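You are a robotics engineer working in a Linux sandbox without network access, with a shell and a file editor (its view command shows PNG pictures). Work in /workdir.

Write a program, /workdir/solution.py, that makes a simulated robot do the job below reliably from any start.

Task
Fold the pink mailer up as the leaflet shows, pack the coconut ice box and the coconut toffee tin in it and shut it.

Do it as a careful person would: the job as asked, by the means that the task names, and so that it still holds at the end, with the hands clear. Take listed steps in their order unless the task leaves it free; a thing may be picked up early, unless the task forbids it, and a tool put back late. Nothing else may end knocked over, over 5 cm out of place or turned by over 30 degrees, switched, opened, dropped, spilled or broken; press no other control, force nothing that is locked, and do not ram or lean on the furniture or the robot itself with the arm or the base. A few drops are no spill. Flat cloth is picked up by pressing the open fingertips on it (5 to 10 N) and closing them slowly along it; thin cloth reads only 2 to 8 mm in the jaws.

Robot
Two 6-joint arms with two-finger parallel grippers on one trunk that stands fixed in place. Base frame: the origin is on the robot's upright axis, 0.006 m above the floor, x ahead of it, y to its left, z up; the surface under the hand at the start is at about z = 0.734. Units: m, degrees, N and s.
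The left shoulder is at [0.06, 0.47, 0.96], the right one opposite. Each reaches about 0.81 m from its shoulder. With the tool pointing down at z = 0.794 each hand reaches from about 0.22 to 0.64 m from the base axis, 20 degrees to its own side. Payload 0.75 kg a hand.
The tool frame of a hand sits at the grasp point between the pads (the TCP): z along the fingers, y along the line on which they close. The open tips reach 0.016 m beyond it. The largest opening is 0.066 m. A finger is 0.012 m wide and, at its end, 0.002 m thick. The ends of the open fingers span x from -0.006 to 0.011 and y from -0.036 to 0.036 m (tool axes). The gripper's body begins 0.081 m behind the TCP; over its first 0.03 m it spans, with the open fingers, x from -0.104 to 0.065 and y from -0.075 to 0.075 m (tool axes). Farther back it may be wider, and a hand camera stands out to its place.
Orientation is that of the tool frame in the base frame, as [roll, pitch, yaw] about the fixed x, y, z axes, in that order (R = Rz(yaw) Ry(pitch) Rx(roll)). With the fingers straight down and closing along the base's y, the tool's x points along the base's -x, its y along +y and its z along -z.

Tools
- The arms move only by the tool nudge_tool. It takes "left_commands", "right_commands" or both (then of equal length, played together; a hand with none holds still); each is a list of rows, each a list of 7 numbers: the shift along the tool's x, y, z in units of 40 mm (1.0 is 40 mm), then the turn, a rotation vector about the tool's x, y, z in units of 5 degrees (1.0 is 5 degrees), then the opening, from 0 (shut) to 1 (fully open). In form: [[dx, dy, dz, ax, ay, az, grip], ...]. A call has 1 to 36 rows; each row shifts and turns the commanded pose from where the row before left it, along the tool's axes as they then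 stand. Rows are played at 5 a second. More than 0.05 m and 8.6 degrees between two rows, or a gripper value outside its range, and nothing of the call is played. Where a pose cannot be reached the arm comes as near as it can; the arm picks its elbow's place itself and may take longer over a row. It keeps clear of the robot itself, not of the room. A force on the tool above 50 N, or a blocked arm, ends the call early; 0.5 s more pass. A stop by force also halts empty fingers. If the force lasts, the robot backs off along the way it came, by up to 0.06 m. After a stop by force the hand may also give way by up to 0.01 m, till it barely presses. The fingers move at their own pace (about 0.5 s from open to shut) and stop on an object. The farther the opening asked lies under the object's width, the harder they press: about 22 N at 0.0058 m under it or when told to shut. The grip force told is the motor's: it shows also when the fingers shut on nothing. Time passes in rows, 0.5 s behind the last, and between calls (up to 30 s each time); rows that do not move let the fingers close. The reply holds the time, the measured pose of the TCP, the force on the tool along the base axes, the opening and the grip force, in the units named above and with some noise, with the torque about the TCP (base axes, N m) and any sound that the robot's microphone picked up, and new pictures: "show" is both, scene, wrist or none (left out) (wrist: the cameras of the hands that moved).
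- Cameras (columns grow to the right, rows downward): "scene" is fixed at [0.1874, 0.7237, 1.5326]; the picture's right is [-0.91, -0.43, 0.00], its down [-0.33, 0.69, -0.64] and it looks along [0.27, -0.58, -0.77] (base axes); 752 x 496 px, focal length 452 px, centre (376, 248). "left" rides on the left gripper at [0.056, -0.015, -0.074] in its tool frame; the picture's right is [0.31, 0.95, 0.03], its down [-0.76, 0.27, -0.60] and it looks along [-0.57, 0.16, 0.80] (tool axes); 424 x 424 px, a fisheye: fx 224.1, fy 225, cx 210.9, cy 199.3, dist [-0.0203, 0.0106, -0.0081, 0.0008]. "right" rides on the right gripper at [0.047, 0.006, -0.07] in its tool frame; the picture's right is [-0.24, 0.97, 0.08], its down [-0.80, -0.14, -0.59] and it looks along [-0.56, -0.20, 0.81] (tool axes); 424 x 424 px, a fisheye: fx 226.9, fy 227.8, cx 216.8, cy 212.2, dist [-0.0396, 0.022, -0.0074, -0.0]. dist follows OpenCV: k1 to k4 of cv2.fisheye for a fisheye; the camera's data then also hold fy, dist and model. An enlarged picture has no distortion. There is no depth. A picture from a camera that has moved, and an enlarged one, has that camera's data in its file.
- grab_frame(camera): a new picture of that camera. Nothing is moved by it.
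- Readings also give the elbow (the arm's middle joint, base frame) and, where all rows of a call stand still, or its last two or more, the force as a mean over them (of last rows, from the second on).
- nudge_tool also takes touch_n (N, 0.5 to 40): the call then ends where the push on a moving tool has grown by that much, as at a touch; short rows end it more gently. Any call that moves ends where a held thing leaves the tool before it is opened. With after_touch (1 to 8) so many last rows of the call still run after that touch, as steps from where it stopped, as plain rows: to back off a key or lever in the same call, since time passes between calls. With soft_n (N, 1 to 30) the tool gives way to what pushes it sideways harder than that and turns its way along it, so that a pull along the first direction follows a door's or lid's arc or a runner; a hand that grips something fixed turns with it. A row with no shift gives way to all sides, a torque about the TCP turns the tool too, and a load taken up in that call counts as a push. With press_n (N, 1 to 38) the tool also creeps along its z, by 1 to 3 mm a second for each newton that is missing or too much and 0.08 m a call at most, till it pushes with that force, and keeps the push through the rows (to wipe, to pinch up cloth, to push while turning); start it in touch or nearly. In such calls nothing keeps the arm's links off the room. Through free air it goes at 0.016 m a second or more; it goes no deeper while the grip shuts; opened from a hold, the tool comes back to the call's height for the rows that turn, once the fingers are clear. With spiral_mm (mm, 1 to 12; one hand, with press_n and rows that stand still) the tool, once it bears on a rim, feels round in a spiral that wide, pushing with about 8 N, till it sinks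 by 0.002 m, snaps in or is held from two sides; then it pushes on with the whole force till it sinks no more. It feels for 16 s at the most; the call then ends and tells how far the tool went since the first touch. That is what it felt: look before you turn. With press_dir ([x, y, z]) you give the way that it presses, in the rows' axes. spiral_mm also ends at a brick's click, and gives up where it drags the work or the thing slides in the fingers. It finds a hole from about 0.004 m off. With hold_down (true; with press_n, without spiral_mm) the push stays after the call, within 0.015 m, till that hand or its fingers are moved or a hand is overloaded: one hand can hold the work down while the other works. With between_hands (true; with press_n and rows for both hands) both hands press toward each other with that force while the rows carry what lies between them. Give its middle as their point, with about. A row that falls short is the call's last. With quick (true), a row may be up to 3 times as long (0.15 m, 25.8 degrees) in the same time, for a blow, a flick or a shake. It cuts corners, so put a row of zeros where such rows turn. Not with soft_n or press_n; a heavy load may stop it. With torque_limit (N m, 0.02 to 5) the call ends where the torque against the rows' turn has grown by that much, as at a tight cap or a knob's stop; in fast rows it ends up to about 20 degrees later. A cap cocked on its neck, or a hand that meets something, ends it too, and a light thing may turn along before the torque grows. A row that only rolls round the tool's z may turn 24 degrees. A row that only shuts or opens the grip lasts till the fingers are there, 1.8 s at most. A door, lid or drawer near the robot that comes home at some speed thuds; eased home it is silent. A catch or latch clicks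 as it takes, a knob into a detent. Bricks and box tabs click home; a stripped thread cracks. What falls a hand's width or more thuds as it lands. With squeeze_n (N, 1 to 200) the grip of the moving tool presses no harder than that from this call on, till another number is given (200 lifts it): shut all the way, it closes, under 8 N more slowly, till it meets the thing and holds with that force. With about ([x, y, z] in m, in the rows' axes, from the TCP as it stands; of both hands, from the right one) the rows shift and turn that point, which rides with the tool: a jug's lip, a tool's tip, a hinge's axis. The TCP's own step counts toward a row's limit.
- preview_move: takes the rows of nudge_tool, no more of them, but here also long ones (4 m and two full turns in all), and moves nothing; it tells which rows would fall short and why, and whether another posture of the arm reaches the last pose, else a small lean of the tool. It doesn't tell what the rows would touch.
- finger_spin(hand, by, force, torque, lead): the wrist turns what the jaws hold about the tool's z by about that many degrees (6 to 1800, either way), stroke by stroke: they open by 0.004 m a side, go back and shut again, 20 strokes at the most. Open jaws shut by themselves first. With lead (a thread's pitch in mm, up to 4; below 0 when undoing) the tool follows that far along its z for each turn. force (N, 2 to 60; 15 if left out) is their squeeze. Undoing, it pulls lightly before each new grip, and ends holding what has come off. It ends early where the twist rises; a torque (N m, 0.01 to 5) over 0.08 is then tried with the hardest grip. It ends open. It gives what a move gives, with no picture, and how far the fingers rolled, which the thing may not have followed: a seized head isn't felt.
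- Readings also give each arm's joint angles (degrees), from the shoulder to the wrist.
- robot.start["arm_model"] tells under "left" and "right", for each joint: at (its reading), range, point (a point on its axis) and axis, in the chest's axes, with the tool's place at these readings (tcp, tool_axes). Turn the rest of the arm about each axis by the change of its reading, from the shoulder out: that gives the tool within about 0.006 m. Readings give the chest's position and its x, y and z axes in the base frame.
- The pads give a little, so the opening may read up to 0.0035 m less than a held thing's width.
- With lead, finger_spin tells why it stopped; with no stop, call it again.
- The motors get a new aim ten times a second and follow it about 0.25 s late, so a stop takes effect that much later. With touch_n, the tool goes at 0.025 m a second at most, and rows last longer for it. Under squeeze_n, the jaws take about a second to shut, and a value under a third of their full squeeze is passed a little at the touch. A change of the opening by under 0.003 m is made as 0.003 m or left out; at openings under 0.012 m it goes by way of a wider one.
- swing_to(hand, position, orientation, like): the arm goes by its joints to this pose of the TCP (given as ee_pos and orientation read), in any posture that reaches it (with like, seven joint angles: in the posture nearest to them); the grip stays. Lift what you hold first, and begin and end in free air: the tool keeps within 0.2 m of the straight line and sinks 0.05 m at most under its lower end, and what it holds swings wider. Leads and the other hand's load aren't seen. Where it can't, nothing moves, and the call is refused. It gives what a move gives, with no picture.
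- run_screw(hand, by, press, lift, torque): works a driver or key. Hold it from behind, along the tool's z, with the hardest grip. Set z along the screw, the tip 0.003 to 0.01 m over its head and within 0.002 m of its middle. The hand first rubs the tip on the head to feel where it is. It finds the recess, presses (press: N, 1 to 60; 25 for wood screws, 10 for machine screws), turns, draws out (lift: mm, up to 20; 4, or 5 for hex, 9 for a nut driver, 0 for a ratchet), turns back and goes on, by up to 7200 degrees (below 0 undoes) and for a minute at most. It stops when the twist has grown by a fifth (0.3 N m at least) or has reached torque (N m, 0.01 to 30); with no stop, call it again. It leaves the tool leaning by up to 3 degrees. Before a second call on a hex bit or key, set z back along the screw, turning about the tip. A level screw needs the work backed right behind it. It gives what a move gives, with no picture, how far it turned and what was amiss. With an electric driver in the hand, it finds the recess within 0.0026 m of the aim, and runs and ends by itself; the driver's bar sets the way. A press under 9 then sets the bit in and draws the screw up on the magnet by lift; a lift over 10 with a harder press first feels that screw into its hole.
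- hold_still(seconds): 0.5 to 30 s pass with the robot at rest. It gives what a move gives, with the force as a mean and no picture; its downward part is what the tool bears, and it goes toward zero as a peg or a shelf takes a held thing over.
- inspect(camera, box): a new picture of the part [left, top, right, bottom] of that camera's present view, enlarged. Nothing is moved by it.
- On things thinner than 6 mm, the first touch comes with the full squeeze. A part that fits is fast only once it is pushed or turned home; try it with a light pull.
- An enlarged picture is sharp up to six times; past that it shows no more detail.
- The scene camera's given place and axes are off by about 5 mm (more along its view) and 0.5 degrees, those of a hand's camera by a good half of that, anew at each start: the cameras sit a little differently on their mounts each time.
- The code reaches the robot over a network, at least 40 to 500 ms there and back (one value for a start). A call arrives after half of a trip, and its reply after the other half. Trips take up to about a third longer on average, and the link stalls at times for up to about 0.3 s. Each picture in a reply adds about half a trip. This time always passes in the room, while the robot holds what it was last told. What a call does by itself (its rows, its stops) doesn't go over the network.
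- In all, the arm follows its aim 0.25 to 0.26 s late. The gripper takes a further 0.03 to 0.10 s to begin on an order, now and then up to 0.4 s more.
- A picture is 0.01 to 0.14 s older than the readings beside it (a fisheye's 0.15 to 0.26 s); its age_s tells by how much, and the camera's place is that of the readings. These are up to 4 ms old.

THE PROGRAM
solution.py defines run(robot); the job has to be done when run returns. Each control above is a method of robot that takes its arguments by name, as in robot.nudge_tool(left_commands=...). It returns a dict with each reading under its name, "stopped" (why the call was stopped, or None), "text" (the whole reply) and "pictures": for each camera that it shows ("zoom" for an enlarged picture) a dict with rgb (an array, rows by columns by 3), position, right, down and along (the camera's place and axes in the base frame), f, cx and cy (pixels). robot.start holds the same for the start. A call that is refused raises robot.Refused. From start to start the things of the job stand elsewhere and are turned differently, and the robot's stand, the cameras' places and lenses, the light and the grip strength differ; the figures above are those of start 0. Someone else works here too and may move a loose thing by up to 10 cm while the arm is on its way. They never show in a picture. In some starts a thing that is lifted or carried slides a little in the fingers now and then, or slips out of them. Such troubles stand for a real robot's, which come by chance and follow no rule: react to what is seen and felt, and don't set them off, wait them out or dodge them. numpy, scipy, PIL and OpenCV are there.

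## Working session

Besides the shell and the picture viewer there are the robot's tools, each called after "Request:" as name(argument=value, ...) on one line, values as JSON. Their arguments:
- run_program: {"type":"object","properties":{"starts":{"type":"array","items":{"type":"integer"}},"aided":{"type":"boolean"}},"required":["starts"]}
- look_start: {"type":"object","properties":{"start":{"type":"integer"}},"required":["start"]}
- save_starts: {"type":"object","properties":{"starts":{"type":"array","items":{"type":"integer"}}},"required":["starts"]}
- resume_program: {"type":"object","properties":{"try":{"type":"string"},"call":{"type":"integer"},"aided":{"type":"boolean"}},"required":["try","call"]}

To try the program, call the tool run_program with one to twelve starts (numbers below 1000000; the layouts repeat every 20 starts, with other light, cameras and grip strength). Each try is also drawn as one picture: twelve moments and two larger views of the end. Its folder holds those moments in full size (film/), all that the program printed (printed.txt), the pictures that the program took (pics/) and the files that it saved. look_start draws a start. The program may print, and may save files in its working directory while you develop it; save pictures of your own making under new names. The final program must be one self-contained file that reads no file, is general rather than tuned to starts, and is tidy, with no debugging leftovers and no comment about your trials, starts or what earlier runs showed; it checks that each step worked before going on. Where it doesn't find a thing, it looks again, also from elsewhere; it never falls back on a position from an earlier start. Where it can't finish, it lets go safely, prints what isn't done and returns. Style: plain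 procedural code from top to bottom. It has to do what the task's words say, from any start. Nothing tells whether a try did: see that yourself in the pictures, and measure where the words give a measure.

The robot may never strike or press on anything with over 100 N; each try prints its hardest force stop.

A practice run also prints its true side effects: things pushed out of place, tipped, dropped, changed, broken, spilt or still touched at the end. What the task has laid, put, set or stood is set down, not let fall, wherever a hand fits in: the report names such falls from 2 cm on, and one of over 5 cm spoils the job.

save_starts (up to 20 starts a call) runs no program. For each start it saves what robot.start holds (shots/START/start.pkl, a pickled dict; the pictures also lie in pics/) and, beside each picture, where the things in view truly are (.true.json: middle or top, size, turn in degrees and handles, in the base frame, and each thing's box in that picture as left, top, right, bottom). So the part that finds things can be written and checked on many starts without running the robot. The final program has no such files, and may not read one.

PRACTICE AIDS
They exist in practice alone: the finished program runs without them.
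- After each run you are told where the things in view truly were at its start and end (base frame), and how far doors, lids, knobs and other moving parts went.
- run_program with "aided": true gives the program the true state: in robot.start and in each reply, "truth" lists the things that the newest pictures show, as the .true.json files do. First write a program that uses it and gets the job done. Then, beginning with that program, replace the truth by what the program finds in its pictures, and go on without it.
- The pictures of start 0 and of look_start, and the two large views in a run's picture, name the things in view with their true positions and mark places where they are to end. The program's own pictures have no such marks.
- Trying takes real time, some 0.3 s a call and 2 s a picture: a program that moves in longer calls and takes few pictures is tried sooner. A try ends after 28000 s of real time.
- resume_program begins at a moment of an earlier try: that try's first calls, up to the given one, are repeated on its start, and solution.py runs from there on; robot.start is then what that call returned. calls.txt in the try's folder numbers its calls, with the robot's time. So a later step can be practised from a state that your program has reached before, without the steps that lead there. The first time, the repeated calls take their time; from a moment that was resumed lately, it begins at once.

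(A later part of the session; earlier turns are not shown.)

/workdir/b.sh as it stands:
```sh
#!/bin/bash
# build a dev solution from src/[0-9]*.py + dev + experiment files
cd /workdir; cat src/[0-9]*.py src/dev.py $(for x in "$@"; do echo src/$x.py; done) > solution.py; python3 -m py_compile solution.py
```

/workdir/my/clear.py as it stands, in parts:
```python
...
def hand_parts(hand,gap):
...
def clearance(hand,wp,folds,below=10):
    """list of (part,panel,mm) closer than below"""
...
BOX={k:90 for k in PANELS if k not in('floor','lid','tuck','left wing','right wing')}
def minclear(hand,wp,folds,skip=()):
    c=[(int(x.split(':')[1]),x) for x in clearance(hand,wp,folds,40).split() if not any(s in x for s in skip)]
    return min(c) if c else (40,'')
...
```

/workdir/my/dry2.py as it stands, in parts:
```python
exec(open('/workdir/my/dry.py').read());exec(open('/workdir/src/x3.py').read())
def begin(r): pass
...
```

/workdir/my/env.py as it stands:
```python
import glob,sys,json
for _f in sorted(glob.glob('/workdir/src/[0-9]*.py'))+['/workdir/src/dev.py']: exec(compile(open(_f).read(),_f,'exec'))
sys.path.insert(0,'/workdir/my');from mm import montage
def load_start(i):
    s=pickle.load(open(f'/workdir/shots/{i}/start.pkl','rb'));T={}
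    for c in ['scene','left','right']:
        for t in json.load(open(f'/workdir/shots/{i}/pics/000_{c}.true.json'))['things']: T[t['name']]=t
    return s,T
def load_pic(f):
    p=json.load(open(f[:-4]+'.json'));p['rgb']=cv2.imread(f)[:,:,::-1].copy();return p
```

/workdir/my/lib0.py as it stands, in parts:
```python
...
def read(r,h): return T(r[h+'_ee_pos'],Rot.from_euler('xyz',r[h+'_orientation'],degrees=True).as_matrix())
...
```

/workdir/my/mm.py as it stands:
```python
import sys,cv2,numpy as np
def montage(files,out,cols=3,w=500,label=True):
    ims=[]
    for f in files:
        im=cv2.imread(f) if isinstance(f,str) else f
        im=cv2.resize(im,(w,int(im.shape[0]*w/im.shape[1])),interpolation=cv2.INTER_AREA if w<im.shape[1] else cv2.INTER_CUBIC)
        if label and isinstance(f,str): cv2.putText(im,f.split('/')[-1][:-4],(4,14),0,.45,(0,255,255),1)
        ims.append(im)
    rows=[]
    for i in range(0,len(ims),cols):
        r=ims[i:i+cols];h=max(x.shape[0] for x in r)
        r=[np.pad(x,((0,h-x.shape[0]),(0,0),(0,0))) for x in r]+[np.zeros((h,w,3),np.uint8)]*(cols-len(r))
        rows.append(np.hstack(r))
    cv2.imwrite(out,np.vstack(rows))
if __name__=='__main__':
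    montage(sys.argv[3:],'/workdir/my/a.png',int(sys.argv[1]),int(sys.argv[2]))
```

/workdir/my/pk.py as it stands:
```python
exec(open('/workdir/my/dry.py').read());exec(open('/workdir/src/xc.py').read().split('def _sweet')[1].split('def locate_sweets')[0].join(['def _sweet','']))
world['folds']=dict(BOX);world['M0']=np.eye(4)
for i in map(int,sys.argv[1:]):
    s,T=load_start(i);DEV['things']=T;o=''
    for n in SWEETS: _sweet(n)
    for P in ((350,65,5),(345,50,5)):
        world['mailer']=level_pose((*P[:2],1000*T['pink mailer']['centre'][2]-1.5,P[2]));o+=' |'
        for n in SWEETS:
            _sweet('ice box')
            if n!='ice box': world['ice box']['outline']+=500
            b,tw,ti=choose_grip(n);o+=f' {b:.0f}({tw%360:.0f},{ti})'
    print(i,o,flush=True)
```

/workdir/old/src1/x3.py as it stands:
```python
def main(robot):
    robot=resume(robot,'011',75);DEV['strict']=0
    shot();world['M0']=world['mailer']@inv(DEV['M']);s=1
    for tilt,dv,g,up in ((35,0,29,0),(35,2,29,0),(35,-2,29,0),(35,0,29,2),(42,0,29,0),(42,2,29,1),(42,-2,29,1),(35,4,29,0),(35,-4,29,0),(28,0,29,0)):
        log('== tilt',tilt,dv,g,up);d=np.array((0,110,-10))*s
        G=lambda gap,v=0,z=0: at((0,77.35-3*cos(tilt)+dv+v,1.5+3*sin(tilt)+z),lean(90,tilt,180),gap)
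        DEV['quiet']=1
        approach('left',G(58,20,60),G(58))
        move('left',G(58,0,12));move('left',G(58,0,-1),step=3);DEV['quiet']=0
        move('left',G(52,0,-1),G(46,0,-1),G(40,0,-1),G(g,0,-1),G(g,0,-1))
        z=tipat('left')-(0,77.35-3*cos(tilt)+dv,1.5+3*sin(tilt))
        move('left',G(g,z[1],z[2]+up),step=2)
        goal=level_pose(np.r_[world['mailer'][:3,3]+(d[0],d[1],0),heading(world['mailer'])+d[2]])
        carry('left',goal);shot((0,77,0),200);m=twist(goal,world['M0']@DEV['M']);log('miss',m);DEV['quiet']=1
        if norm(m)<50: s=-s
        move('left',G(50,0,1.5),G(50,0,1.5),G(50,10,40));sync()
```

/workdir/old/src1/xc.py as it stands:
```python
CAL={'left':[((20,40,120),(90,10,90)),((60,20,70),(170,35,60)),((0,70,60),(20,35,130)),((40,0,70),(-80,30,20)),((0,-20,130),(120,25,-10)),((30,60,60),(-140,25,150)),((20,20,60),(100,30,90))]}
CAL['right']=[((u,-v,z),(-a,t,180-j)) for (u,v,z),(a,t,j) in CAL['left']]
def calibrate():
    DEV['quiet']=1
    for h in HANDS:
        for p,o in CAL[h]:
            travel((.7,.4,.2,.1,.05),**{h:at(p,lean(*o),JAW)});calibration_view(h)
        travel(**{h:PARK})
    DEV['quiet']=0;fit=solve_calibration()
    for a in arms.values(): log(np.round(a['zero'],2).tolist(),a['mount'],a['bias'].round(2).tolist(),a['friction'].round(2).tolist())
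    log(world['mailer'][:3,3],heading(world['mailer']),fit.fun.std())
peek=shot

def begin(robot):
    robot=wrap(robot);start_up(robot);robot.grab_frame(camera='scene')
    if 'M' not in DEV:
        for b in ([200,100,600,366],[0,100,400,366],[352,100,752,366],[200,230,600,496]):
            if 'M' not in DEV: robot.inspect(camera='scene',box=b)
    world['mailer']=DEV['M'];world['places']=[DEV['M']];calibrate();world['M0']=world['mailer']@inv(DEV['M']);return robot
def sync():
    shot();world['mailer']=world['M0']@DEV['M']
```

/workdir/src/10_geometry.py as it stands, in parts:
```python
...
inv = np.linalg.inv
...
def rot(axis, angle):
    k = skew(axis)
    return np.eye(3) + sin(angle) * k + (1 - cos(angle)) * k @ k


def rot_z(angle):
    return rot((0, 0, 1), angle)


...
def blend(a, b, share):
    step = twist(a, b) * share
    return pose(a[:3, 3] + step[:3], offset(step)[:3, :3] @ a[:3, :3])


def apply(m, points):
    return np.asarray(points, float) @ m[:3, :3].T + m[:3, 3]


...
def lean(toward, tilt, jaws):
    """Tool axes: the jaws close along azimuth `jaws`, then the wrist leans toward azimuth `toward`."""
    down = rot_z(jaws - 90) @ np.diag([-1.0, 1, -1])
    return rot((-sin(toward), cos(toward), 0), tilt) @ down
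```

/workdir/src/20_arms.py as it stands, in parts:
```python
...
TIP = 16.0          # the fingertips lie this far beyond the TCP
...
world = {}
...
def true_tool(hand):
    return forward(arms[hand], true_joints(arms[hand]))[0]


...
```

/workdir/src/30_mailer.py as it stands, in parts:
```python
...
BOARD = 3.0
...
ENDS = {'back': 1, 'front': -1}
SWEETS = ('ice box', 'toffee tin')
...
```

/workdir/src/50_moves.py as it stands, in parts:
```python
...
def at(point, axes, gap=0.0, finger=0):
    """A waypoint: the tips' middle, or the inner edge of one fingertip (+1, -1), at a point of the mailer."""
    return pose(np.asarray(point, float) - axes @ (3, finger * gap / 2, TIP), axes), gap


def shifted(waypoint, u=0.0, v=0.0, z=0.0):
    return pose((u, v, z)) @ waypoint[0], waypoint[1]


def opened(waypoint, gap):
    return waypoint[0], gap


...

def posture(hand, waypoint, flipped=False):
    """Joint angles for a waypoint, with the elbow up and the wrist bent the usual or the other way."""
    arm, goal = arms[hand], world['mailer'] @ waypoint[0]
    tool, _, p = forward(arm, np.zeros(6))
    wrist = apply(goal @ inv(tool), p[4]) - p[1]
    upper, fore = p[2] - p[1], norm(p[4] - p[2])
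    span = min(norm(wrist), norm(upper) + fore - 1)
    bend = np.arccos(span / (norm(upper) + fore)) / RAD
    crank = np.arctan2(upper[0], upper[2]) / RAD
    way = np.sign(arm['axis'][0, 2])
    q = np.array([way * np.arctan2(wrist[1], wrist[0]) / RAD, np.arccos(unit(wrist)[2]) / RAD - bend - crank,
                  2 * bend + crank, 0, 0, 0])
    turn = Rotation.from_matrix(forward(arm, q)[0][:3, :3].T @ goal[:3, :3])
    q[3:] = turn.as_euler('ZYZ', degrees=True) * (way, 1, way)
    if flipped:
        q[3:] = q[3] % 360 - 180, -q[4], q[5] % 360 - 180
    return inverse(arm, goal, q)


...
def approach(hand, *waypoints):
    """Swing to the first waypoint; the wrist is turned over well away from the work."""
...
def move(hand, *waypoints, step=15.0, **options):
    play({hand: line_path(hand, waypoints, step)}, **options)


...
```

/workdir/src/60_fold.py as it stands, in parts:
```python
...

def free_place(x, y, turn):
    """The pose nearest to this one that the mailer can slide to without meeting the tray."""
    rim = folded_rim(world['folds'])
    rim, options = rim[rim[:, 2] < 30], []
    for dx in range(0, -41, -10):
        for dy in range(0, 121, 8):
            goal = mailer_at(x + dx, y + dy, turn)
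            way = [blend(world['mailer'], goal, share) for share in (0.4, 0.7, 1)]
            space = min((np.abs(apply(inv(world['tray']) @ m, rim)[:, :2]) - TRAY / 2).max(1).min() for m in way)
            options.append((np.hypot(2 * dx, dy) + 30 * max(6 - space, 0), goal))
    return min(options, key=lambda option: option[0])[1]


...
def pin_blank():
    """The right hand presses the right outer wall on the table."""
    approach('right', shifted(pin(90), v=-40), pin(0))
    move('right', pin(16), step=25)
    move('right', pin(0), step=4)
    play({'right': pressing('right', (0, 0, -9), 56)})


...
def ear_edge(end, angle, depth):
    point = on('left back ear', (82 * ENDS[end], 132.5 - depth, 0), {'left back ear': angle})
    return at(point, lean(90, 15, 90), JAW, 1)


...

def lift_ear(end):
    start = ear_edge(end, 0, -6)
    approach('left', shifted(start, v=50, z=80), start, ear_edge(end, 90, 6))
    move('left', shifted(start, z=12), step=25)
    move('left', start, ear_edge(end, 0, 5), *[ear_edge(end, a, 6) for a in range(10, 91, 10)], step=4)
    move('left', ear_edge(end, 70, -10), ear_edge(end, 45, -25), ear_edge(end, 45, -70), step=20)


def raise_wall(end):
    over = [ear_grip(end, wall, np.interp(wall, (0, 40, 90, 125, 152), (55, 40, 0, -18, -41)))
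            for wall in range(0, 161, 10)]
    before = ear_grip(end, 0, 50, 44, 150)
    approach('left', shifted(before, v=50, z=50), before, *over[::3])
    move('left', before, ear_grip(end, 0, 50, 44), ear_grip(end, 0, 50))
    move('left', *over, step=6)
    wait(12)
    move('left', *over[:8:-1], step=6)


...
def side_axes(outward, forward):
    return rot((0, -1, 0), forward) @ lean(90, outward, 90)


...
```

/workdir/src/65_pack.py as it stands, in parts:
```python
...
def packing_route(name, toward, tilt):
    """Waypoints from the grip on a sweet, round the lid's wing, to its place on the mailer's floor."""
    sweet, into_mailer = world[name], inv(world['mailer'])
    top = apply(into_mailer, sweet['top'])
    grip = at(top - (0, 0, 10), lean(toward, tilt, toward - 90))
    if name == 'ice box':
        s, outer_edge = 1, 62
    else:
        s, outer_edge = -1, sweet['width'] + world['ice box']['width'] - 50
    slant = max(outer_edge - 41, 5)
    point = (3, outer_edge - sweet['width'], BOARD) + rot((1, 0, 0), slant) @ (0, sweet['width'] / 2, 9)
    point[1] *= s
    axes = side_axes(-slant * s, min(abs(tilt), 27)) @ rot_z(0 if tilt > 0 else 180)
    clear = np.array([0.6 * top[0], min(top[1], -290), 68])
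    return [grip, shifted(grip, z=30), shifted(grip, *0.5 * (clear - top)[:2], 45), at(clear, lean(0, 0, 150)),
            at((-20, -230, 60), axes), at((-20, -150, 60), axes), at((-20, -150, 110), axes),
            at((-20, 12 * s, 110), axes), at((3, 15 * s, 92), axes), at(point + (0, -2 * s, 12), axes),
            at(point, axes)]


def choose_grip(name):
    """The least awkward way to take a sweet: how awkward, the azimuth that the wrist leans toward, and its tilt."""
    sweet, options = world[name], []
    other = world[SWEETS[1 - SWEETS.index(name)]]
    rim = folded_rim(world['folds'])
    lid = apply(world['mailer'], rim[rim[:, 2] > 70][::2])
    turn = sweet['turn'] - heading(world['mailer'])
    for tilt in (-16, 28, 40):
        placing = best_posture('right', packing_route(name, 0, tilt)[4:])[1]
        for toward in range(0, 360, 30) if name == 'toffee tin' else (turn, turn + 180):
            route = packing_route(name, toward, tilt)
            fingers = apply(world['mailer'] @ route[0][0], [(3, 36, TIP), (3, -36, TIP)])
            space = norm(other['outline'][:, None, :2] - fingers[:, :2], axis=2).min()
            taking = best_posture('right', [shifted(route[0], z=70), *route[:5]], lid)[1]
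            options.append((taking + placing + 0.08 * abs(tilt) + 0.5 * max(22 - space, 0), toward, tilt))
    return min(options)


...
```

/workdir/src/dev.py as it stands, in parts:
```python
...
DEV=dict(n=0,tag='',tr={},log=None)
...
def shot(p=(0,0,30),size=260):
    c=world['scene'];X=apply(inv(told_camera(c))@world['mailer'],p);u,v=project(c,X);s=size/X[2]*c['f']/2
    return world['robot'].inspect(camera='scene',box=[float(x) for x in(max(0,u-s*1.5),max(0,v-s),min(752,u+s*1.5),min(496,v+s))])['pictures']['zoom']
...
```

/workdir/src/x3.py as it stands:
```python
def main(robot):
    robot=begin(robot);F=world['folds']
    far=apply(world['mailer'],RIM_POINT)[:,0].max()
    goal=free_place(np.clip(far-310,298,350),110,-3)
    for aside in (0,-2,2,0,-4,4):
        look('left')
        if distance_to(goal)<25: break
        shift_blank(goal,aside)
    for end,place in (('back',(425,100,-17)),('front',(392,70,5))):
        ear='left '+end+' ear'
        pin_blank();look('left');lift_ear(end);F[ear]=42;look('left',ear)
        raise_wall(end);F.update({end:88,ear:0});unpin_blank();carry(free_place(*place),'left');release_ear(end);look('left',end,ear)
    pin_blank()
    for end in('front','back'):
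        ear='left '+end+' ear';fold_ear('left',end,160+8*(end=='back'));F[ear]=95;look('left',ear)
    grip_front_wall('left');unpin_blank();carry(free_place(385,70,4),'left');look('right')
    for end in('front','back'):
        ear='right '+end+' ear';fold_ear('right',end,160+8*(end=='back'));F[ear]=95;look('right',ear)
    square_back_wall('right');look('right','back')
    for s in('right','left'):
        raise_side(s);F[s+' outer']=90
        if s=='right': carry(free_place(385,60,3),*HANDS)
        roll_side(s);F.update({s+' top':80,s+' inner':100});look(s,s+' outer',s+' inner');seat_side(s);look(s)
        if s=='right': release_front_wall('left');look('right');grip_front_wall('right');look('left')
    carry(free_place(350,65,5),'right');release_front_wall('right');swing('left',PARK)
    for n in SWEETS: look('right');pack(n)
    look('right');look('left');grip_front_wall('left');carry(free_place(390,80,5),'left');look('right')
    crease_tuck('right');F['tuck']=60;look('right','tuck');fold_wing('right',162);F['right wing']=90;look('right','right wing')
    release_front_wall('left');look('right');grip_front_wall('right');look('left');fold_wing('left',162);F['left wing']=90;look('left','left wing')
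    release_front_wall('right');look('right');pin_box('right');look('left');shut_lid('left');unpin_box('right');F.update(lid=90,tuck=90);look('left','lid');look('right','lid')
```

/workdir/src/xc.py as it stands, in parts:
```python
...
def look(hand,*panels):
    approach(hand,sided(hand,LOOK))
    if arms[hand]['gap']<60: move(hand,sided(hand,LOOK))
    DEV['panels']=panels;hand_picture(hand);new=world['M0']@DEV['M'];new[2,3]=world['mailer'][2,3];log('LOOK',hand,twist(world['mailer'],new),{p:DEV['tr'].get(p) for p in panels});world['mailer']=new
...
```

View /workdir/start0/pics/000_scene.png

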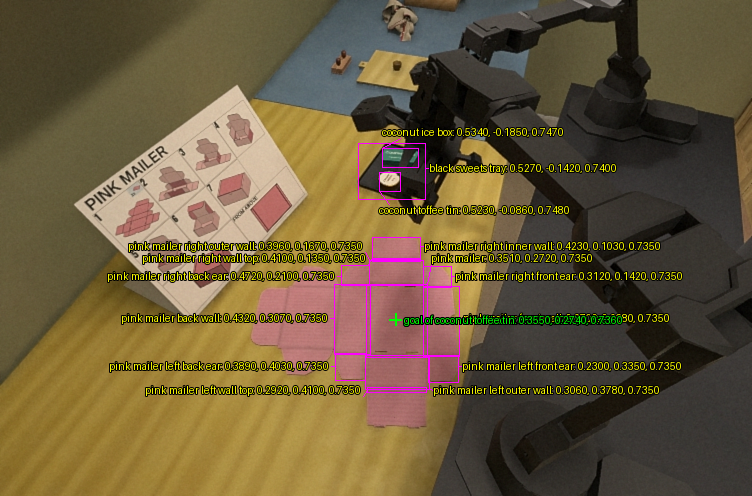

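```bash
cd /workdir && ls runs/041_start22 runs/041_start22/pics | head -80; ./T 22 232 900 041 | head -150
```

```text
runs/041_start22:
calls.txt
film
film.png
hp
log.txt
pics
printed.txt
solution.py
st

runs/041_start22/pics:
271_right.json
271_right.png
276_zoom.json
276_zoom.png
279_zoom.json
279_zoom.png
284_zoom.json
284_zoom.png
286_zoom.json
286_zoom.png
288_zoom.json
288_zoom.png
290_zoom.json
290_zoom.png
292_zoom.json
292_zoom.png
294_zoom.json
294_zoom.png
296_zoom.json
296_zoom.png
298_zoom.json
298_zoom.png
301_zoom.json
301_zoom.png
303_zoom.json
303_zoom.png
305_zoom.json
305_zoom.png
307_zoom.json
307_zoom.png
309_zoom.json
309_zoom.png
311_zoom.json
311_zoom.png
317_right.json
317_right.png
318_zoom.json
318_zoom.png
323_zoom.json
323_zoom.png
328_right.json
328_right.png
329_zoom.json
329_zoom.png
333_right.json
333_right.png
334_zoom.json
334_zoom.png
340_left.json
340_left.png
341_zoom.json
341_zoom.png
347_zoom.json
347_zoom.png
349_zoom.json
349_zoom.png
353_zoom.json
353_zoom.png
355_zoom.json
355_zoom.png
357_zoom.json
357_zoom.png
359_zoom.json
359_zoom.png
361_zoom.json
361_zoom.png
367_left.json
367_left.png
234 raise_side l [-56 50 78] e[1 0 -2] F[3 -3 -3] w2.2
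235 raise_side r [0 -208 59] e[-2 -2 -2] F[-4 -2 2] w0.0
236 raise_side l [-56 38 45] e[0 -1 1] F[-3 3 0] w2.2
236 raise_side r [0 -186 59] e[-1 0 -1] F[-4 -3 0] w0.0
  T237 @386,82,7 tilt1 front=88 back=84 LFE=95 LBE=95 RFE=91 RBE=84
238 raise_side r [0 -86 114] e[0 -1 0] F[-5 -5 0] w0.0
240 carry l [-60 27 45] e[-1 0 0] F[-3 4 2] w2.2
240 carry r [-9 -99 114] e[0 0 2] F[6 5 -1] w0.0
241 roll_side r [2 -58 61] e[1 0 1] F[1 0 2] w65.9
242 roll_side r [-2 -72 18] e[0 0 0] F[-4 -8 1] w37.0
243 roll_side r [0 -82 13] e[2 4 6] F[5 9 -2] w3.4
  T244 @383,69,5 tilt1 RFE=83
245 roll_side r [0 -83 15] e[10 -7 8] F[-5 -20 9] w10.2
  T246 @387,73,8 tilt2 RFE=69
247 roll_side r [0 -82 13] e[1 2 4] F[3 5 1] w3.1
  T248 @383,67,5 tilt2 RFE=84
249 roll_side r [0 -83 15] e[10 -8 7] F[-5 -22 8] w10.7
  T250 @388,71,8 tilt3 LO=3 RFE=70
251 roll_side r [0 -82 13] e[1 2 5] F[5 6 0] w2.8
  T252 @383,65,4 tilt3 RFE=85
253 roll_side r [0 -83 15] e[12 -9 8] F[-5 -23 7] w10.6
  T254 @389,70,9 tilt4 RFE=70
255 roll_side r [0 -82 13] e[2 1 4] F[3 7 0] w2.8
  T256 @383,65,5 tilt3 RFE=85
257 roll_side r [0 -83 15] e[12 -9 8] F[-5 -23 9] w10.6
  T258 @389,70,9 tilt5 RFE=70
259 roll_side r [0 -82 13] e[1 1 4] F[3 9 0] w2.6
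  T260 @383,64,4 tilt4 RFE=86
261 roll_side r [0 -83 15] e[12 -10 8] F[-2 -21 8] w10.4
  T262 @389,70,9 tilt5 RFE=70
263 roll_side r [0 -82 13] e[0 1 4] F[4 7 0] w2.6
  T264 @383,64,4 tilt4 RFE=86
265 roll_side r [0 -83 15] e[12 -9 8] F[-4 -23 9] w10.4
  T266 @389,70,9 tilt5 RFE=71
267 roll_side r [0 -82 13] e[0 1 4] F[5 9 -1] w2.6
  T268 @383,64,4 tilt4 RFE=86
269 roll_side r [0 -83 15] e[11 -10 8] F[-5 -24 8] w10.3
  T270 @389,69,9 tilt5 RFE=71
271 roll_side r [0 -82 13] e[1 2 4] F[3 7 0] w2.6
272 roll_side r [-25 -74 93] e[-1 1 2] F[-1 -2 -2] w34.6
274 look r [-60 -135 180] e[1 0 1] F[-1 -1 0] w65.6
  T276 @382,63,4 tilt3 RFE=86
278 seat_side r [0 -78 77] e[0 0 0] F[-4 -7 0] w0.0
279 seat_side r [0 -78 67] e[0 0 0] F[1 2 2] w0.0
280 seat_side r [-11 -94 30] e[5 2 10] F[3 3 8] w0.0
  T281 @378,66,3 tilt1 front=92 RFE=77
282 seat_side r [-30 -178 127] e[1 0 2] F[3 5 0] w0.0
284 look r [-60 -135 180] e[0 1 2] F[-1 -1 0] w66.0
  T286 @381,67,4 tilt1
288 release_front_wall l [-56 143 123] e[1 1 -1] F[4 -3 -2] w65.5
  T291  front=88
294 grip_front_wall r [-56 -56 75] e[0 -1 -1] F[-3 -4 1] w49.7
295 grip_front_wall r [-56 -38 45] e[0 1 0] F[-3 -6 1] w2.3
  T298  back=81
301 raise_side r [-56 -50 78] e[0 1 0] F[4 5 -2] w2.3
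302 raise_side l [0 208 59] e[0 1 -1] F[-3 3 2] w0.0
303 raise_side r [-56 -38 45] e[0 -2 0] F[-4 -7 2] w2.3
303 raise_side l [0 186 59] e[1 1 -1] F[-3 5 2] w0.0
  T304 @381,64,3 LO=26 LT=12 LI=11
305 raise_side l [0 86 114] e[-2 0 -1] F[-3 4 1] w0.0
  T306  LO=83 LI=6
307 roll_side l [2 58 61] e[-1 -2 2] F[0 -1 2] w66.0
308 roll_side l [-2 72 18] e[0 0 3] F[-2 4 3] w36.1
309 roll_side l [0 82 13] e[1 -3 8] F[-3 2 5] w12.2
  T310  back=84 LFE=90 LBE=90 LO=90 LT=70 LI=110
311 roll_side l [0 82 13] e[3 -1 9] F[-2 3 5] w11.8
313 roll_side l [0 83 15] e[4 3 4] F[-5 18 8] w25.9
  T314 @384,64,6 LT=78 LI=103
315 roll_side l [0 82 13] e[1 1 3] F[-1 5 2] w11.6
  T316 @380,67,5 tilt1
! 317 ['heard: click, click']
317 roll_side l [0 83 15] e[3 5 4] F[-8 23 10] w25.7
  T318 @385,67,7 tilt3 RO=3
319 roll_side l [-25 74 93] e[-1 0 0] F[0 0 -4] w34.9
321 look l [-60 135 180] e[1 1 0] F[4 -3 -1] w65.9
  T323 @379,68,4 tilt1 back=88
325 seat_side l [0 78 77] e[0 1 1] F[-3 5 2] w0.0
326 seat_side l [0 78 67] e[0 1 2] F[0 0 3] w0.0
327 seat_side l [-9 94 43] e[10 -14 24] F[4 -10 21] w0.0
  T328 @378,66,4 LT=81 LI=98
329 seat_side l [-30 178 127] e[0 0 -2] F[3 -4 -1] w0.0
331 look l [-60 135 180] e[1 0 -1] F[2 -2 -2] w65.6
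335 carry r [-86 -34 45] e[0 2 0] F[4 5 -3] w2.3
336 release_front_wall r [-56 -143 123] e[0 2 3] F[3 3 -2] w66.0
  T340 @346,71,5 RO=0
348 pack r [208 -77 36] e[-1 0 -2] F[-7 -4 1] w55.3
349 pack r [208 -77 14] e[0 0 0] F[-7 -5 3] w55.3
350 pack r [208 -77 14] e[2 2 3] F[1 0 0] w44.0
351 pack r [208 -77 44] e[1 -1 -2] F[8 6 -4] w44.0
353 pack r [2 4 24] e[0 -1 0] F[1 2 2] w44.0
354 pack r [2 4 12] e[1 0 2] F[-3 -6 4] w44.2
355 pack r [2 4 12] e[1 0 2] F[-2 -3 0] w50.0
  T356 @350,72,5
357 pack r [2 4 37] e[2 -1 3] F[-2 -2 -4] w50.0
361 push_aside l [0 104 25] e[0 1 1] F[-2 3 2] w65.6
362 push_aside l [0 89 25] e[-1 0 0] F[-2 3 2] w65.6
363 push_aside r [2 -34 35] e[3 0 2] F[2 3 -3] w21.6
364 push_aside r [2 32 11] e[5 -5 1] F[-3 -12 5] w0.1
  T365 @347,70,6
366 push_aside r [2 0 20] e[1 0 2] F[3 7 -2] w0.8
367 push_aside l [0 189 85] e[0 1 -1] F[3 -1 -3] w65.6
368 pack r [-20 4 100] e[1 0 3] F[4 9 -1] w0.8
369 pack r [-40 -96 140] e[0 -1 2] F[2 6 -1] w66.0
380 pack r [245 -166 36] e[1 1 0] F[2 2 2] w66.0
381 pack r [245 -166 14] e[-2 -1 -3] F[-9 -5 2] w66.0
382 pack r [245 -166 14] e[0 -1 -3] F[-6 -4 2] w56.5
383 pack r [245 -166 44] e[0 -1 1] F[1 0 -3] w56.5
385 pack r [2 -15 28] e[0 -1 1] F[1 2 0] w56.5
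386 pack r [2 -15 16] e[0 -3 -1] F[-4 -9 2] w56.5
387 pack r [2 -15 16] e[0 -3 -1] F[-3 -6 0] w62.5
389 pack r [2 -15 41] e[2 0 2] F[-1 -1 -2] w62.5
390 pack r [-20 -15 100] e[1 1 3] F[4 10 -1] w62.5
391 pack r [-40 -115 140] e[1 -1 3] F[3 6 0] w65.5
403 grip_front_wall l [-56 56 75] e[0 2 1] F[-2 3 2] w49.9
404 grip_front_wall l [-56 38 45] e[1 0 0] F[-1 2 2] w2.3
405 carry l [-18 48 45] e[1 -1 1] F[-4 3 0] w2.3
  T408 @387,84,6
413 crease_tuck r [60 -80 201] e[0 0 0] F[-7 -4 2] w50.3
414 crease_tuck r [60 -46 201] e[1 0 0] F[-6 -4 1] w1.8
415 crease_tuck r [36 -46 163] e[-4 2 -2] F[-5 -1 2] w1.9
  T416 @391,85,6 tilt1 lid=3 tuck=113 RW=-10
417 crease_tuck r [36 -46 187] e[-2 0 -1] F[0 2 -1] w1.8
418 crease_tuck r [36 -170 187] e[2 1 3] F[5 2 -4] w19.8
422 look r [-60 -135 180] e[-1 0 -1] F[1 2 2] w65.8
  T424 @389,84,6 RW=-1
429 fold_wing r [100 -113 118] e[0 0 0] F[-6 -3 2] w5.9
430 fold_wing r [48 -94 118] e[6 -4 4] F[0 -3 1] w59.8
  T431  front=91 back=91 lid=6 RW=45
432 fold_wing r [50 -32 118] e[4 -3 0] F[-5 -6 3] w17.0
  T434 @392,86,8 tilt1 lid=1 tuck=57 RW=157
435 fold_wing r [54 -150 138] e[-1 1 2] F[7 3 -3] w65.2
  T440  RW=91
442 release_front_wall l [-56 143 123] e[0 0 -1] F[4 -3 -3] w65.8
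448 grip_front_wall r [-56 -56 75] e[1 -2 1] F[-4 -4 1] w49.9
449 grip_front_wall r [-56 -38 45] e[0 1 0] F[-5 -5 1] w2.3
  T452 @390,85,7
457 fold_wing l [100 113 118] e[0 0 1] F[-4 1 3] w6.0
458 fold_wing l [48 94 118] e[1 2 -2] F[4 1 -4] w59.4
  T459  lid=5 LW=56
460 fold_wing l [50 32 118] e[0 0 0] F[-4 4 3] w16.9
  T462 @392,84,5 LW=161
463 fold_wing l [54 150 138] e[0 0 1] F[3 -1 -4] w62.6
  T468  lid=-1 LW=93
470 release_front_wall r [-56 -143 123] e[0 2 2] F[4 4 -2] w66.0
476 pin_box r [0 -81 77] e[0 -1 -1] F[-5 -4 1] w0.0
477 pin_box r [0 -81 66] e[-1 1 0] F[1 1 2] w0.0
478 pin_box r [-7 -85 50] e[0 0 1] F[1 1 2] w0.0
484 shut_lid l [56 0 230] e[-2 -2 2] F[-7 9 -3] w62.6
485 shut_lid l [38 0 163] e[0 -2 3] F[6 -7 2] w43.9
  T486  lid=2 tuck=103
```

```bash
cd /workdir && cat > my/t.py <<'EOF'
exec(open('/workdir/my/dry.py').read())
for w in (44,48,52):
  for edge in (62,64):
    for slant in (8,12,15,18):
      for t in (-16,28):
        point = (2, edge - w, BOARD) + rot((1, 0, 0), slant) @ (0, w / 2, 9)
        axes = side_axes(-slant, abs(t)) @ rot_z(0 if t > 0 else 180)
        wp=at(point,axes,w+8)
        if edge==64 and w!=48: print(w,edge,slant,t,clearance('right',wp,BOX,7))
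EOF
python3 my/t.py; python3 my/mm.py 4 380 $(ls runs/041_start22/pics/*zoom.png | tail -22 | head -8)
```

```text
44 64 8 -16 f+1/floor:7 f-1/LFE:-3 f-1/LBE:2 f-1/LO:-1 f-1/LT:-8 f-1/LI:-7
44 64 8 28 f-1/floor:6 f+1/front:6 f-1/front:6 eye/front:5 cam/lid:3 f+1/LFE:-6 f+1/LBE:4 f+1/LO:-3 f+1/LT:-9 f+1/LI:-9
44 64 12 -16 f+1/floor:6 f-1/LFE:2 f-1/LBE:6 f-1/LO:4 f-1/LT:-2 f-1/LI:-2
44 64 12 28 f-1/floor:6 f+1/front:6 f-1/front:6 eye/front:4 cam/lid:2 f+1/LFE:-0 f+1/LBE:7 f+1/LO:3 f+1/LT:-4 f+1/LI:-4
44 64 15 -16 f+1/floor:6 f-1/LFE:5 f-1/LT:2 f-1/LI:2
44 64 15 28 f-1/floor:6 f+1/front:7 f-1/front:7 body/front:7 eye/front:4 cam/lid:1 f+1/LFE:4 f+1/LT:1 f+1/LI:1
44 64 18 -16 f+1/floor:5 f-1/LT:5 f-1/LI:5
44 64 18 28 f-1/floor:5 body/front:6 eye/front:5 cam/lid:0 f+1/LT:5 f+1/LI:5
52 64 8 -16 f+1/floor:7 f-1/LFE:-3 f-1/LBE:2 f-1/LO:-1 f-1/LT:-7 f-1/LI:-7
52 64 8 28 f-1/floor:6 f+1/front:6 f-1/front:6 eye/front:5 cam/lid:3 f+1/LFE:-5 f+1/LBE:4 f+1/LO:-3 f+1/LT:-9 f+1/LI:-9
52 64 12 -16 f+1/floor:6 f-1/LFE:2 f-1/LBE:6 f-1/LO:5 f-1/LT:-2 f-1/LI:-2
52 64 12 28 f-1/floor:6 f+1/front:7 f-1/front:7 eye/front:5 cam/lid:2 f+1/LFE:0 f+1/LO:3 f+1/LT:-3 f+1/LI:-3
52 64 15 -16 f+1/floor:6 f-1/LFE:6 f-1/LT:2 f-1/LI:2
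52 64 15 28 f-1/floor:6 eye/front:6 cam/lid:1 cam/tuck:7 f+1/LFE:5 f+1/LT:1 f+1/LI:1
52 64 18 -16 f+1/floor:5 f-1/LT:6 f-1/LI:6
52 64 18 28 f-1/floor:5 body/front:7 cam/lid:-0 cam/tuck:6 f+1/LT:5 f+1/LI:5
```

View /workdir/my/a.png

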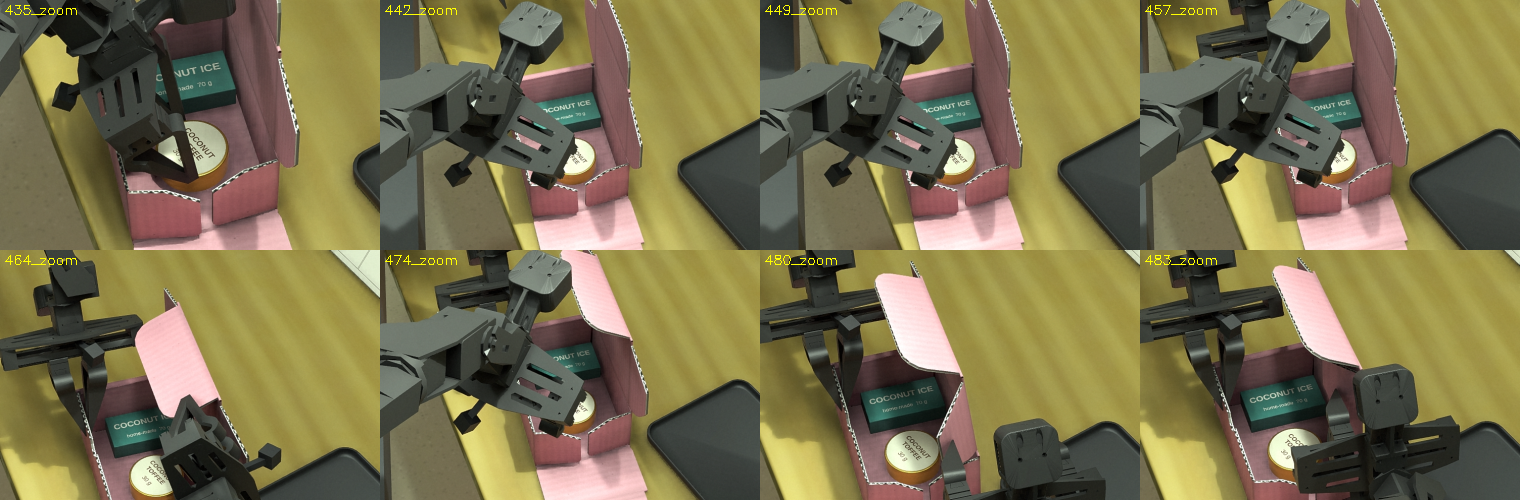

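```bash
cd /workdir && python3 - <<'EOF'
import re
s=open('src/65_pack.py').read()
a=s.index("    if name == 'ice box':\n        s, outer_edge");b=s.index("def choose_grip")
s=s[:a]+'''    s = 1 if name == 'ice box' else -1
    outer_edge = sum(world[each]['width'] for each in SWEETS) / 2 + 7
    slant = 0.7 * outer_edge - 28                   # keeps the outer finger off the side wall
    point = (2, outer_edge - sweet['width'], BOARD) + rot((1, 0, 0), slant) @ (0, sweet['width'] / 2, 9)
    point[1] *= s
    level, slanted = [side_axes(angle, min(abs(tilt), 28)) @ rot_z(0 if tilt > 0 else 180) for angle in (0, -slant * s)]
    clear = np.array([0.6 * top[0], min(top[1], -290), 68])
    return [grip, shifted(grip, z=30), shifted(grip, *0.5 * (clear - top)[:2], 45), at(clear, lean(0, 0, 150)),
            at((-20, -230, 60), level), at((-20, -150, 60), level), at((-20, -150, 110), level),
            at((-20, 12 * s, 110), level), at((0, 18 * s, 80), level), at(point + (0, -s, 14), slanted),
            at(point, slanted)]


'''+s[b:]
open('src/65_pack.py','w').write(s)
EOF
cat > my/t.py <<'EOF'
exec(open('/workdir/my/dry.py').read())
for w1,w2 in ((44,51),(48,55),(52,59)):
  world['ice box']=dict(top=np.array([450,-150,760]),width=w1);world['toffee tin']=dict(top=np.array([450,-150,760]),width=w2)
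  for n in SWEETS:
    for t in (-16,28):
      r=packing_route(n,0,t);wp=opened(r[-1],world[n]['width']+7)
      f=apply(wp[0],np.vstack([hand_parts('right',wp[1])[k][:8] for k in('f+1','f-1')]))
      print(w1,w2,n,t,clearance('right',wp,BOX,5),'| finger left',f[:,1].max().round(),'box edge',(w1+w2)/2+7-w1,'| way',[minclear('right',(blend(a[0],b[0],k),world[n]['width']),BOX)[1] for a,b in zip(r[6:-1],r[7:-1]) for k in (.5,1)])
EOF
python3 my/t.py; (python3 my/pk.py 0 1 2 3 4 5 6 7 8 9 > /tmp/pk1 & python3 my/pk.py 10 11 12 13 14 15 16 17 18 19 > /tmp/pk2; wait; cat /tmp/pk1 /tmp/pk2)
```

```text
44 51 ice box -16 f-1/LT:5 f-1/LI:5 | finger left 60.0 box edge 10.5 | way ['eye/tuck:29', 'eye/tuck:30', 'eye/lid:21', 'eye/lid:13', 'eye/lid:12', 'eye/lid:11']
44 51 ice box 28 cam/lid:2 f+1/LT:3 f+1/LI:3 | finger left 60.0 box edge 10.5 | way ['f+1/RI:36', 'cam/tuck:39', 'cam/tuck:21', 'cam/tuck:6', 'cam/tuck:4', 'cam/lid:2']
44 51 toffee tin -16  | finger left 9.0 box edge 10.5 | way ['eye/tuck:29', 'eye/tuck:30', 'eye/lid:21', 'eye/lid:13', 'eye/lid:12', 'eye/lid:11']
44 51 toffee tin 28 eye/front:5 cam/lid:3 f-1/RT:3 f-1/RI:3 | finger left 9.0 box edge 10.5 | way ['f+1/RI:36', 'cam/tuck:39', 'cam/tuck:21', 'cam/tuck:6', 'cam/tuck:4', 'cam/lid:3']
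48 55 ice box -16 f-1/LT:5 f-1/LI:5 | finger left 63.0 box edge 10.5 | way ['eye/tuck:29', 'eye/tuck:30', 'eye/lid:21', 'eye/lid:13', 'eye/lid:12', 'eye/lid:10']
48 55 ice box 28 cam/lid:1 f+1/LT:4 f+1/LI:4 | finger left 63.0 box edge 10.5 | way ['f+1/RI:36', 'cam/tuck:39', 'cam/tuck:21', 'cam/tuck:6', 'cam/tuck:4', 'cam/lid:1']
48 55 toffee tin -16  | finger left 10.0 box edge 10.5 | way ['eye/tuck:29', 'eye/tuck:30', 'eye/lid:21', 'eye/lid:13', 'eye/lid:12', 'eye/lid:11']
48 55 toffee tin 28 eye/front:3 cam/lid:2 f-1/RT:4 f-1/RI:4 | finger left 10.0 box edge 10.5 | way ['f+1/RI:36', 'cam/tuck:39', 'cam/tuck:21', 'cam/tuck:6', 'cam/tuck:4', 'cam/lid:2']
52 59 ice box -16 f-1/LT:5 f-1/LI:5 | finger left 65.0 box edge 10.5 | way ['eye/tuck:29', 'eye/tuck:30', 'eye/lid:21', 'eye/lid:13', 'eye/lid:12', 'eye/lid:10']
52 59 ice box 28 cam/lid:1 f+1/LT:4 f+1/LI:4 | finger left 65.0 box edge 10.5 | way ['f+1/RI:36', 'cam/tuck:39', 'cam/tuck:21', 'cam/tuck:6', 'cam/tuck:3', 'cam/tuck:0']
52 59 toffee tin -16  | finger left 10.0 box edge 10.5 | way ['eye/tuck:29', 'eye/tuck:30', 'eye/lid:21', 'eye/lid:13', 'eye/lid:12', 'eye/lid:11']
52 59 toffee tin 28 eye/front:3 cam/lid:1 f-1/RT:5 f-1/RI:5 | finger left 10.0 box edge 10.5 | way ['f+1/RI:36', 'cam/tuck:39', 'cam/tuck:21', 'cam/tuck:6', 'cam/tuck:3', 'cam/lid:1']
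0  | 1(12,-16) 2(240,28) | 1(12,-16) 1(90,-16)
1  | 1(194,-16) 2(120,28) | 1(194,-16) 1(0,-16)
2  | 3(234,40) 2(210,28) | 3(234,40) 2(210,28)
3  | 1(189,-16) 2(240,28) | 1(189,-16) 1(90,-16)
4  | 1(80,-16) 2(180,28) | 1(80,-16) 1(330,-16)
5  | 1(15,-16) 2(240,28) | 1(15,-16) 1(90,-16)
6  | 2(161,28) 3(270,40) | 2(161,28) 3(300,40)
7  | 3(214,-16) 2(150,28) | 3(214,-16) 1(330,-16)
8  | 6(85,-16) 3(120,28) | 6(85,-16) 1(300,-16)
9  | 5(223,-16) 1(90,-16) | 5(223,-16) 1(90,-16)
10  | 5(263,-16) 2(150,28) | 5(263,-16) 1(330,-16)
11  | 10(130,-16) 1(90,-16) | 10(130,-16) 1(330,-16)
12  | 1(287,-16) 2(180,28) | 1(287,-16) 1(300,-16)
13  | 1(90,-16) 2(300,-16) | 1(90,-16) 1(0,-16)
14  | 10(234,-16) 1(300,-16) | 10(234,-16) 1(300,-16)
15  | 1(106,-16) 1(330,-16) | 1(106,-16) 1(330,-16)
16  | 1(83,-16) 3(330,28) | 1(83,-16) 1(150,-16)
17  | 2(201,28) 2(90,28) | 2(201,28) 1(0,-16)
18  | 11(98,-16) 2(150,28) | 11(98,-16) 1(0,-16)
19  | 1(1,-16) 1(300,-16) | 1(1,-16) 1(300,-16)
```

```bash
cd /workdir && python3 - <<'EOF'
s=open('src/60_fold.py').read()
s=s.replace('''def free_place(x, y, turn):
    """The pose nearest to this one that the mailer can slide to without meeting the tray."""''','''def free_place(x, y, turn, least_x):
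    """The pose nearest to this one that the mailer can slide to without meeting the tray."""''')
s=s.replace('''    for dx in range(0, -41, -10):
        for dy in range(0, 121, 8):''','''    for dx in np.linspace(0, least_x - x, 4):
        for dy in range(0, 137, 8):''')
s=s.replace('''def lift_ear(end):
    start = ear_edge(end, 0, -6)
''','''def lift_ear(end, lower):
    start = shifted(ear_edge(end, 0, -6), z=-lower)
''').replace("move('left', start, ear_edge(end, 0, 5), *[ear_edge(end, a, 6) for a in range(10, 91, 10)], step=4)",
"move('left', start, shifted(ear_edge(end, 0, 5), z=-lower), *[ear_edge(end, a, 6) for a in range(10, 91, 10)],\n         step=4)")
open('src/60_fold.py','w').write(s)
s=open('src/x3.py').read()
s=s.replace("free_place(np.clip(far-310,298,350),110,-3)","free_place(np.clip(far-310,298,350),110,-3,295)")
s=s.replace("(425,100,-17)","(425,100,-17,395)").replace("(392,70,5)","(392,70,2,372)").replace("free_place(385,70,4)","free_place(385,70,4,362)").replace("free_place(385,60,3)","free_place(385,60,3,350)").replace("free_place(350,65,5)","free_place(345,52,5,325)").replace("free_place(390,80,5)","free_place(390,80,5,360)")
s=s.replace("pin_blank();look('left');lift_ear(end);F[ear]=42;look('left',ear)\n","""pin_blank();look('left')
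        for lower in (0,1.5,3,1):
            lift_ear(end,lower);F[ear]=42;look('left',ear);shot((82*ENDS[end],120,0),50)
            if DEV['tr'].get(ear,42)>25: break
""")
open('src/x3.py','w').write(s)
EOF
./T 34 0 140 040 | tail -30; ./b.sh xc x3
```

```text
CAL [3.1 2.5 0.7 0. 0. -0.5] 0.8141452626602986
65 shift_blank l [0 73 14] e[0 1 1] F[-5 1 2] w57.9
66 shift_blank l [0 73 2] e[3 0 1] F[-3 1 2] w34.2
67 shift_blank l [0 73 8] e[1 1 0] F[5 -2 -4] w34.2
68 carry l [-75 164 8] e[1 1 -1] F[4 -1 -4] w34.2
69 shift_blank l [0 73 52] e[1 2 0] F[4 -2 -3] w58.2
71 look l [-60 135 180] e[0 0 0] F[1 0 -1] w65.9
  T73 @295,111,-3
76 pin_blank r [0 -140 19] e[0 -1 -1] F[-2 -4 3] w55.0
77 pin_blank r [0 -140 3] e[0 1 2] F[-2 -3 4] w55.4
78 pin_blank r [-4 -145 -6] e[4 7 10] F[3 1 14] w55.4
84 lift_ear l [82 107 20] e[0 1 0] F[-4 2 2] w65.9
85 lift_ear l [82 50 56] e[0 0 0] F[-4 2 0] w65.9
86 lift_ear l [82 136 96] e[0 0 1] F[4 -3 -3] w65.9
  T89 @297,111,-4
94 raise_wall l [86 97 21] e[1 -1 -1] F[-4 1 1] w0.0
96 raise_wall l [35 100 28] e[1 1 -1] F[2 0 -5] w0.0
98 raise_wall l [56 106 31] e[1 0 0] F[-3 1 3] w0.0
99 unpin_blank r [0 -140 23] e[0 0 0] F[1 4 -4] w55.0
100 unpin_blank r [0 -220 93] e[1 0 0] F[2 3 -3] w65.9
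101 carry l [203 87 31] e[0 -1 0] F[-7 1 2] w0.0
102 release_ear l [56 190 91] e[1 0 2] F[6 1 -2] w65.6
  T105 @295,110,-4
108 pin_blank r [0 -140 19] e[0 -1 0] F[-1 -4 2] w55.7
109 pin_blank r [0 -140 3] e[0 2 2] F[-2 -4 5] w55.7
110 pin_blank r [-3 -145 -6] e[4 6 10] F[2 3 10] w55.7
118 lift_ear l [-82 107 20] e[0 2 0] F[-2 2 2] w65.6
! 119 ["left hand out of reach, approached as far as the arm can: row 4 (row 4: the arm would meet the robot's body; short by 0.004 m and 0.0 degrees)"]
120 lift_ear l [-82 107 10] e[0 0 0] F[0 1 8] w65.6
ABORT RuntimeError('an arm was stopped on its way') [('main', 1088), ('lift_ear', 689), ('move', 517), ('play', 1034), ('play', 254)]
```

```bash
cd /workdir && python3 - <<'EOF'
s=open('src/60_fold.py').read()
a=s.index("def lift_ear");b=s.index("def raise_wall")
s=s[:a]+'''def lift_ear(end):
    """A fingertip feels for the table, presses on the ear's cut edge and drags it upright."""
    start = ear_edge(end, 0, -7)
    approach('left', shifted(start, v=50, z=80), start, ear_edge(end, 90, 6))
    move('left', shifted(start, z=12), step=25)
    move('left', shifted(start, z=-4), step=3)
    table = missed('left', start)[2]
    move('left', shifted(start, z=table + 0.8), shifted(ear_edge(end, 0, 5), z=table + 0.8), step=3)
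    move('left', *[ear_edge(end, angle, 6) for angle in range(10, 91, 10)], step=4)
    move('left', ear_edge(end, 70, -10), ear_edge(end, 45, -25), ear_edge(end, 45, -70), step=20)


'''+s[b:]
open('src/60_fold.py','w').write(s)
s=open('src/50_moves.py').read()
s=s.replace('''def posture(''','''def missed(hand, waypoint):
    """How far the fingertips are from a waypoint."""
    return apply(inv(world['mailer']) @ true_tool(hand), (3, 0, TIP)) - apply(waypoint[0], (3, 0, TIP))


def posture(''',1)
open('src/50_moves.py','w').write(s)
s=open('src/x3.py').read()
s=s.replace("for lower in (0,1.5,3,1):","for _ in range(3):").replace("lift_ear(end,lower)","lift_ear(end)")
open('src/x3.py','w').write(s)
EOF
./b.sh xc x3
```

```text
(no output)
```

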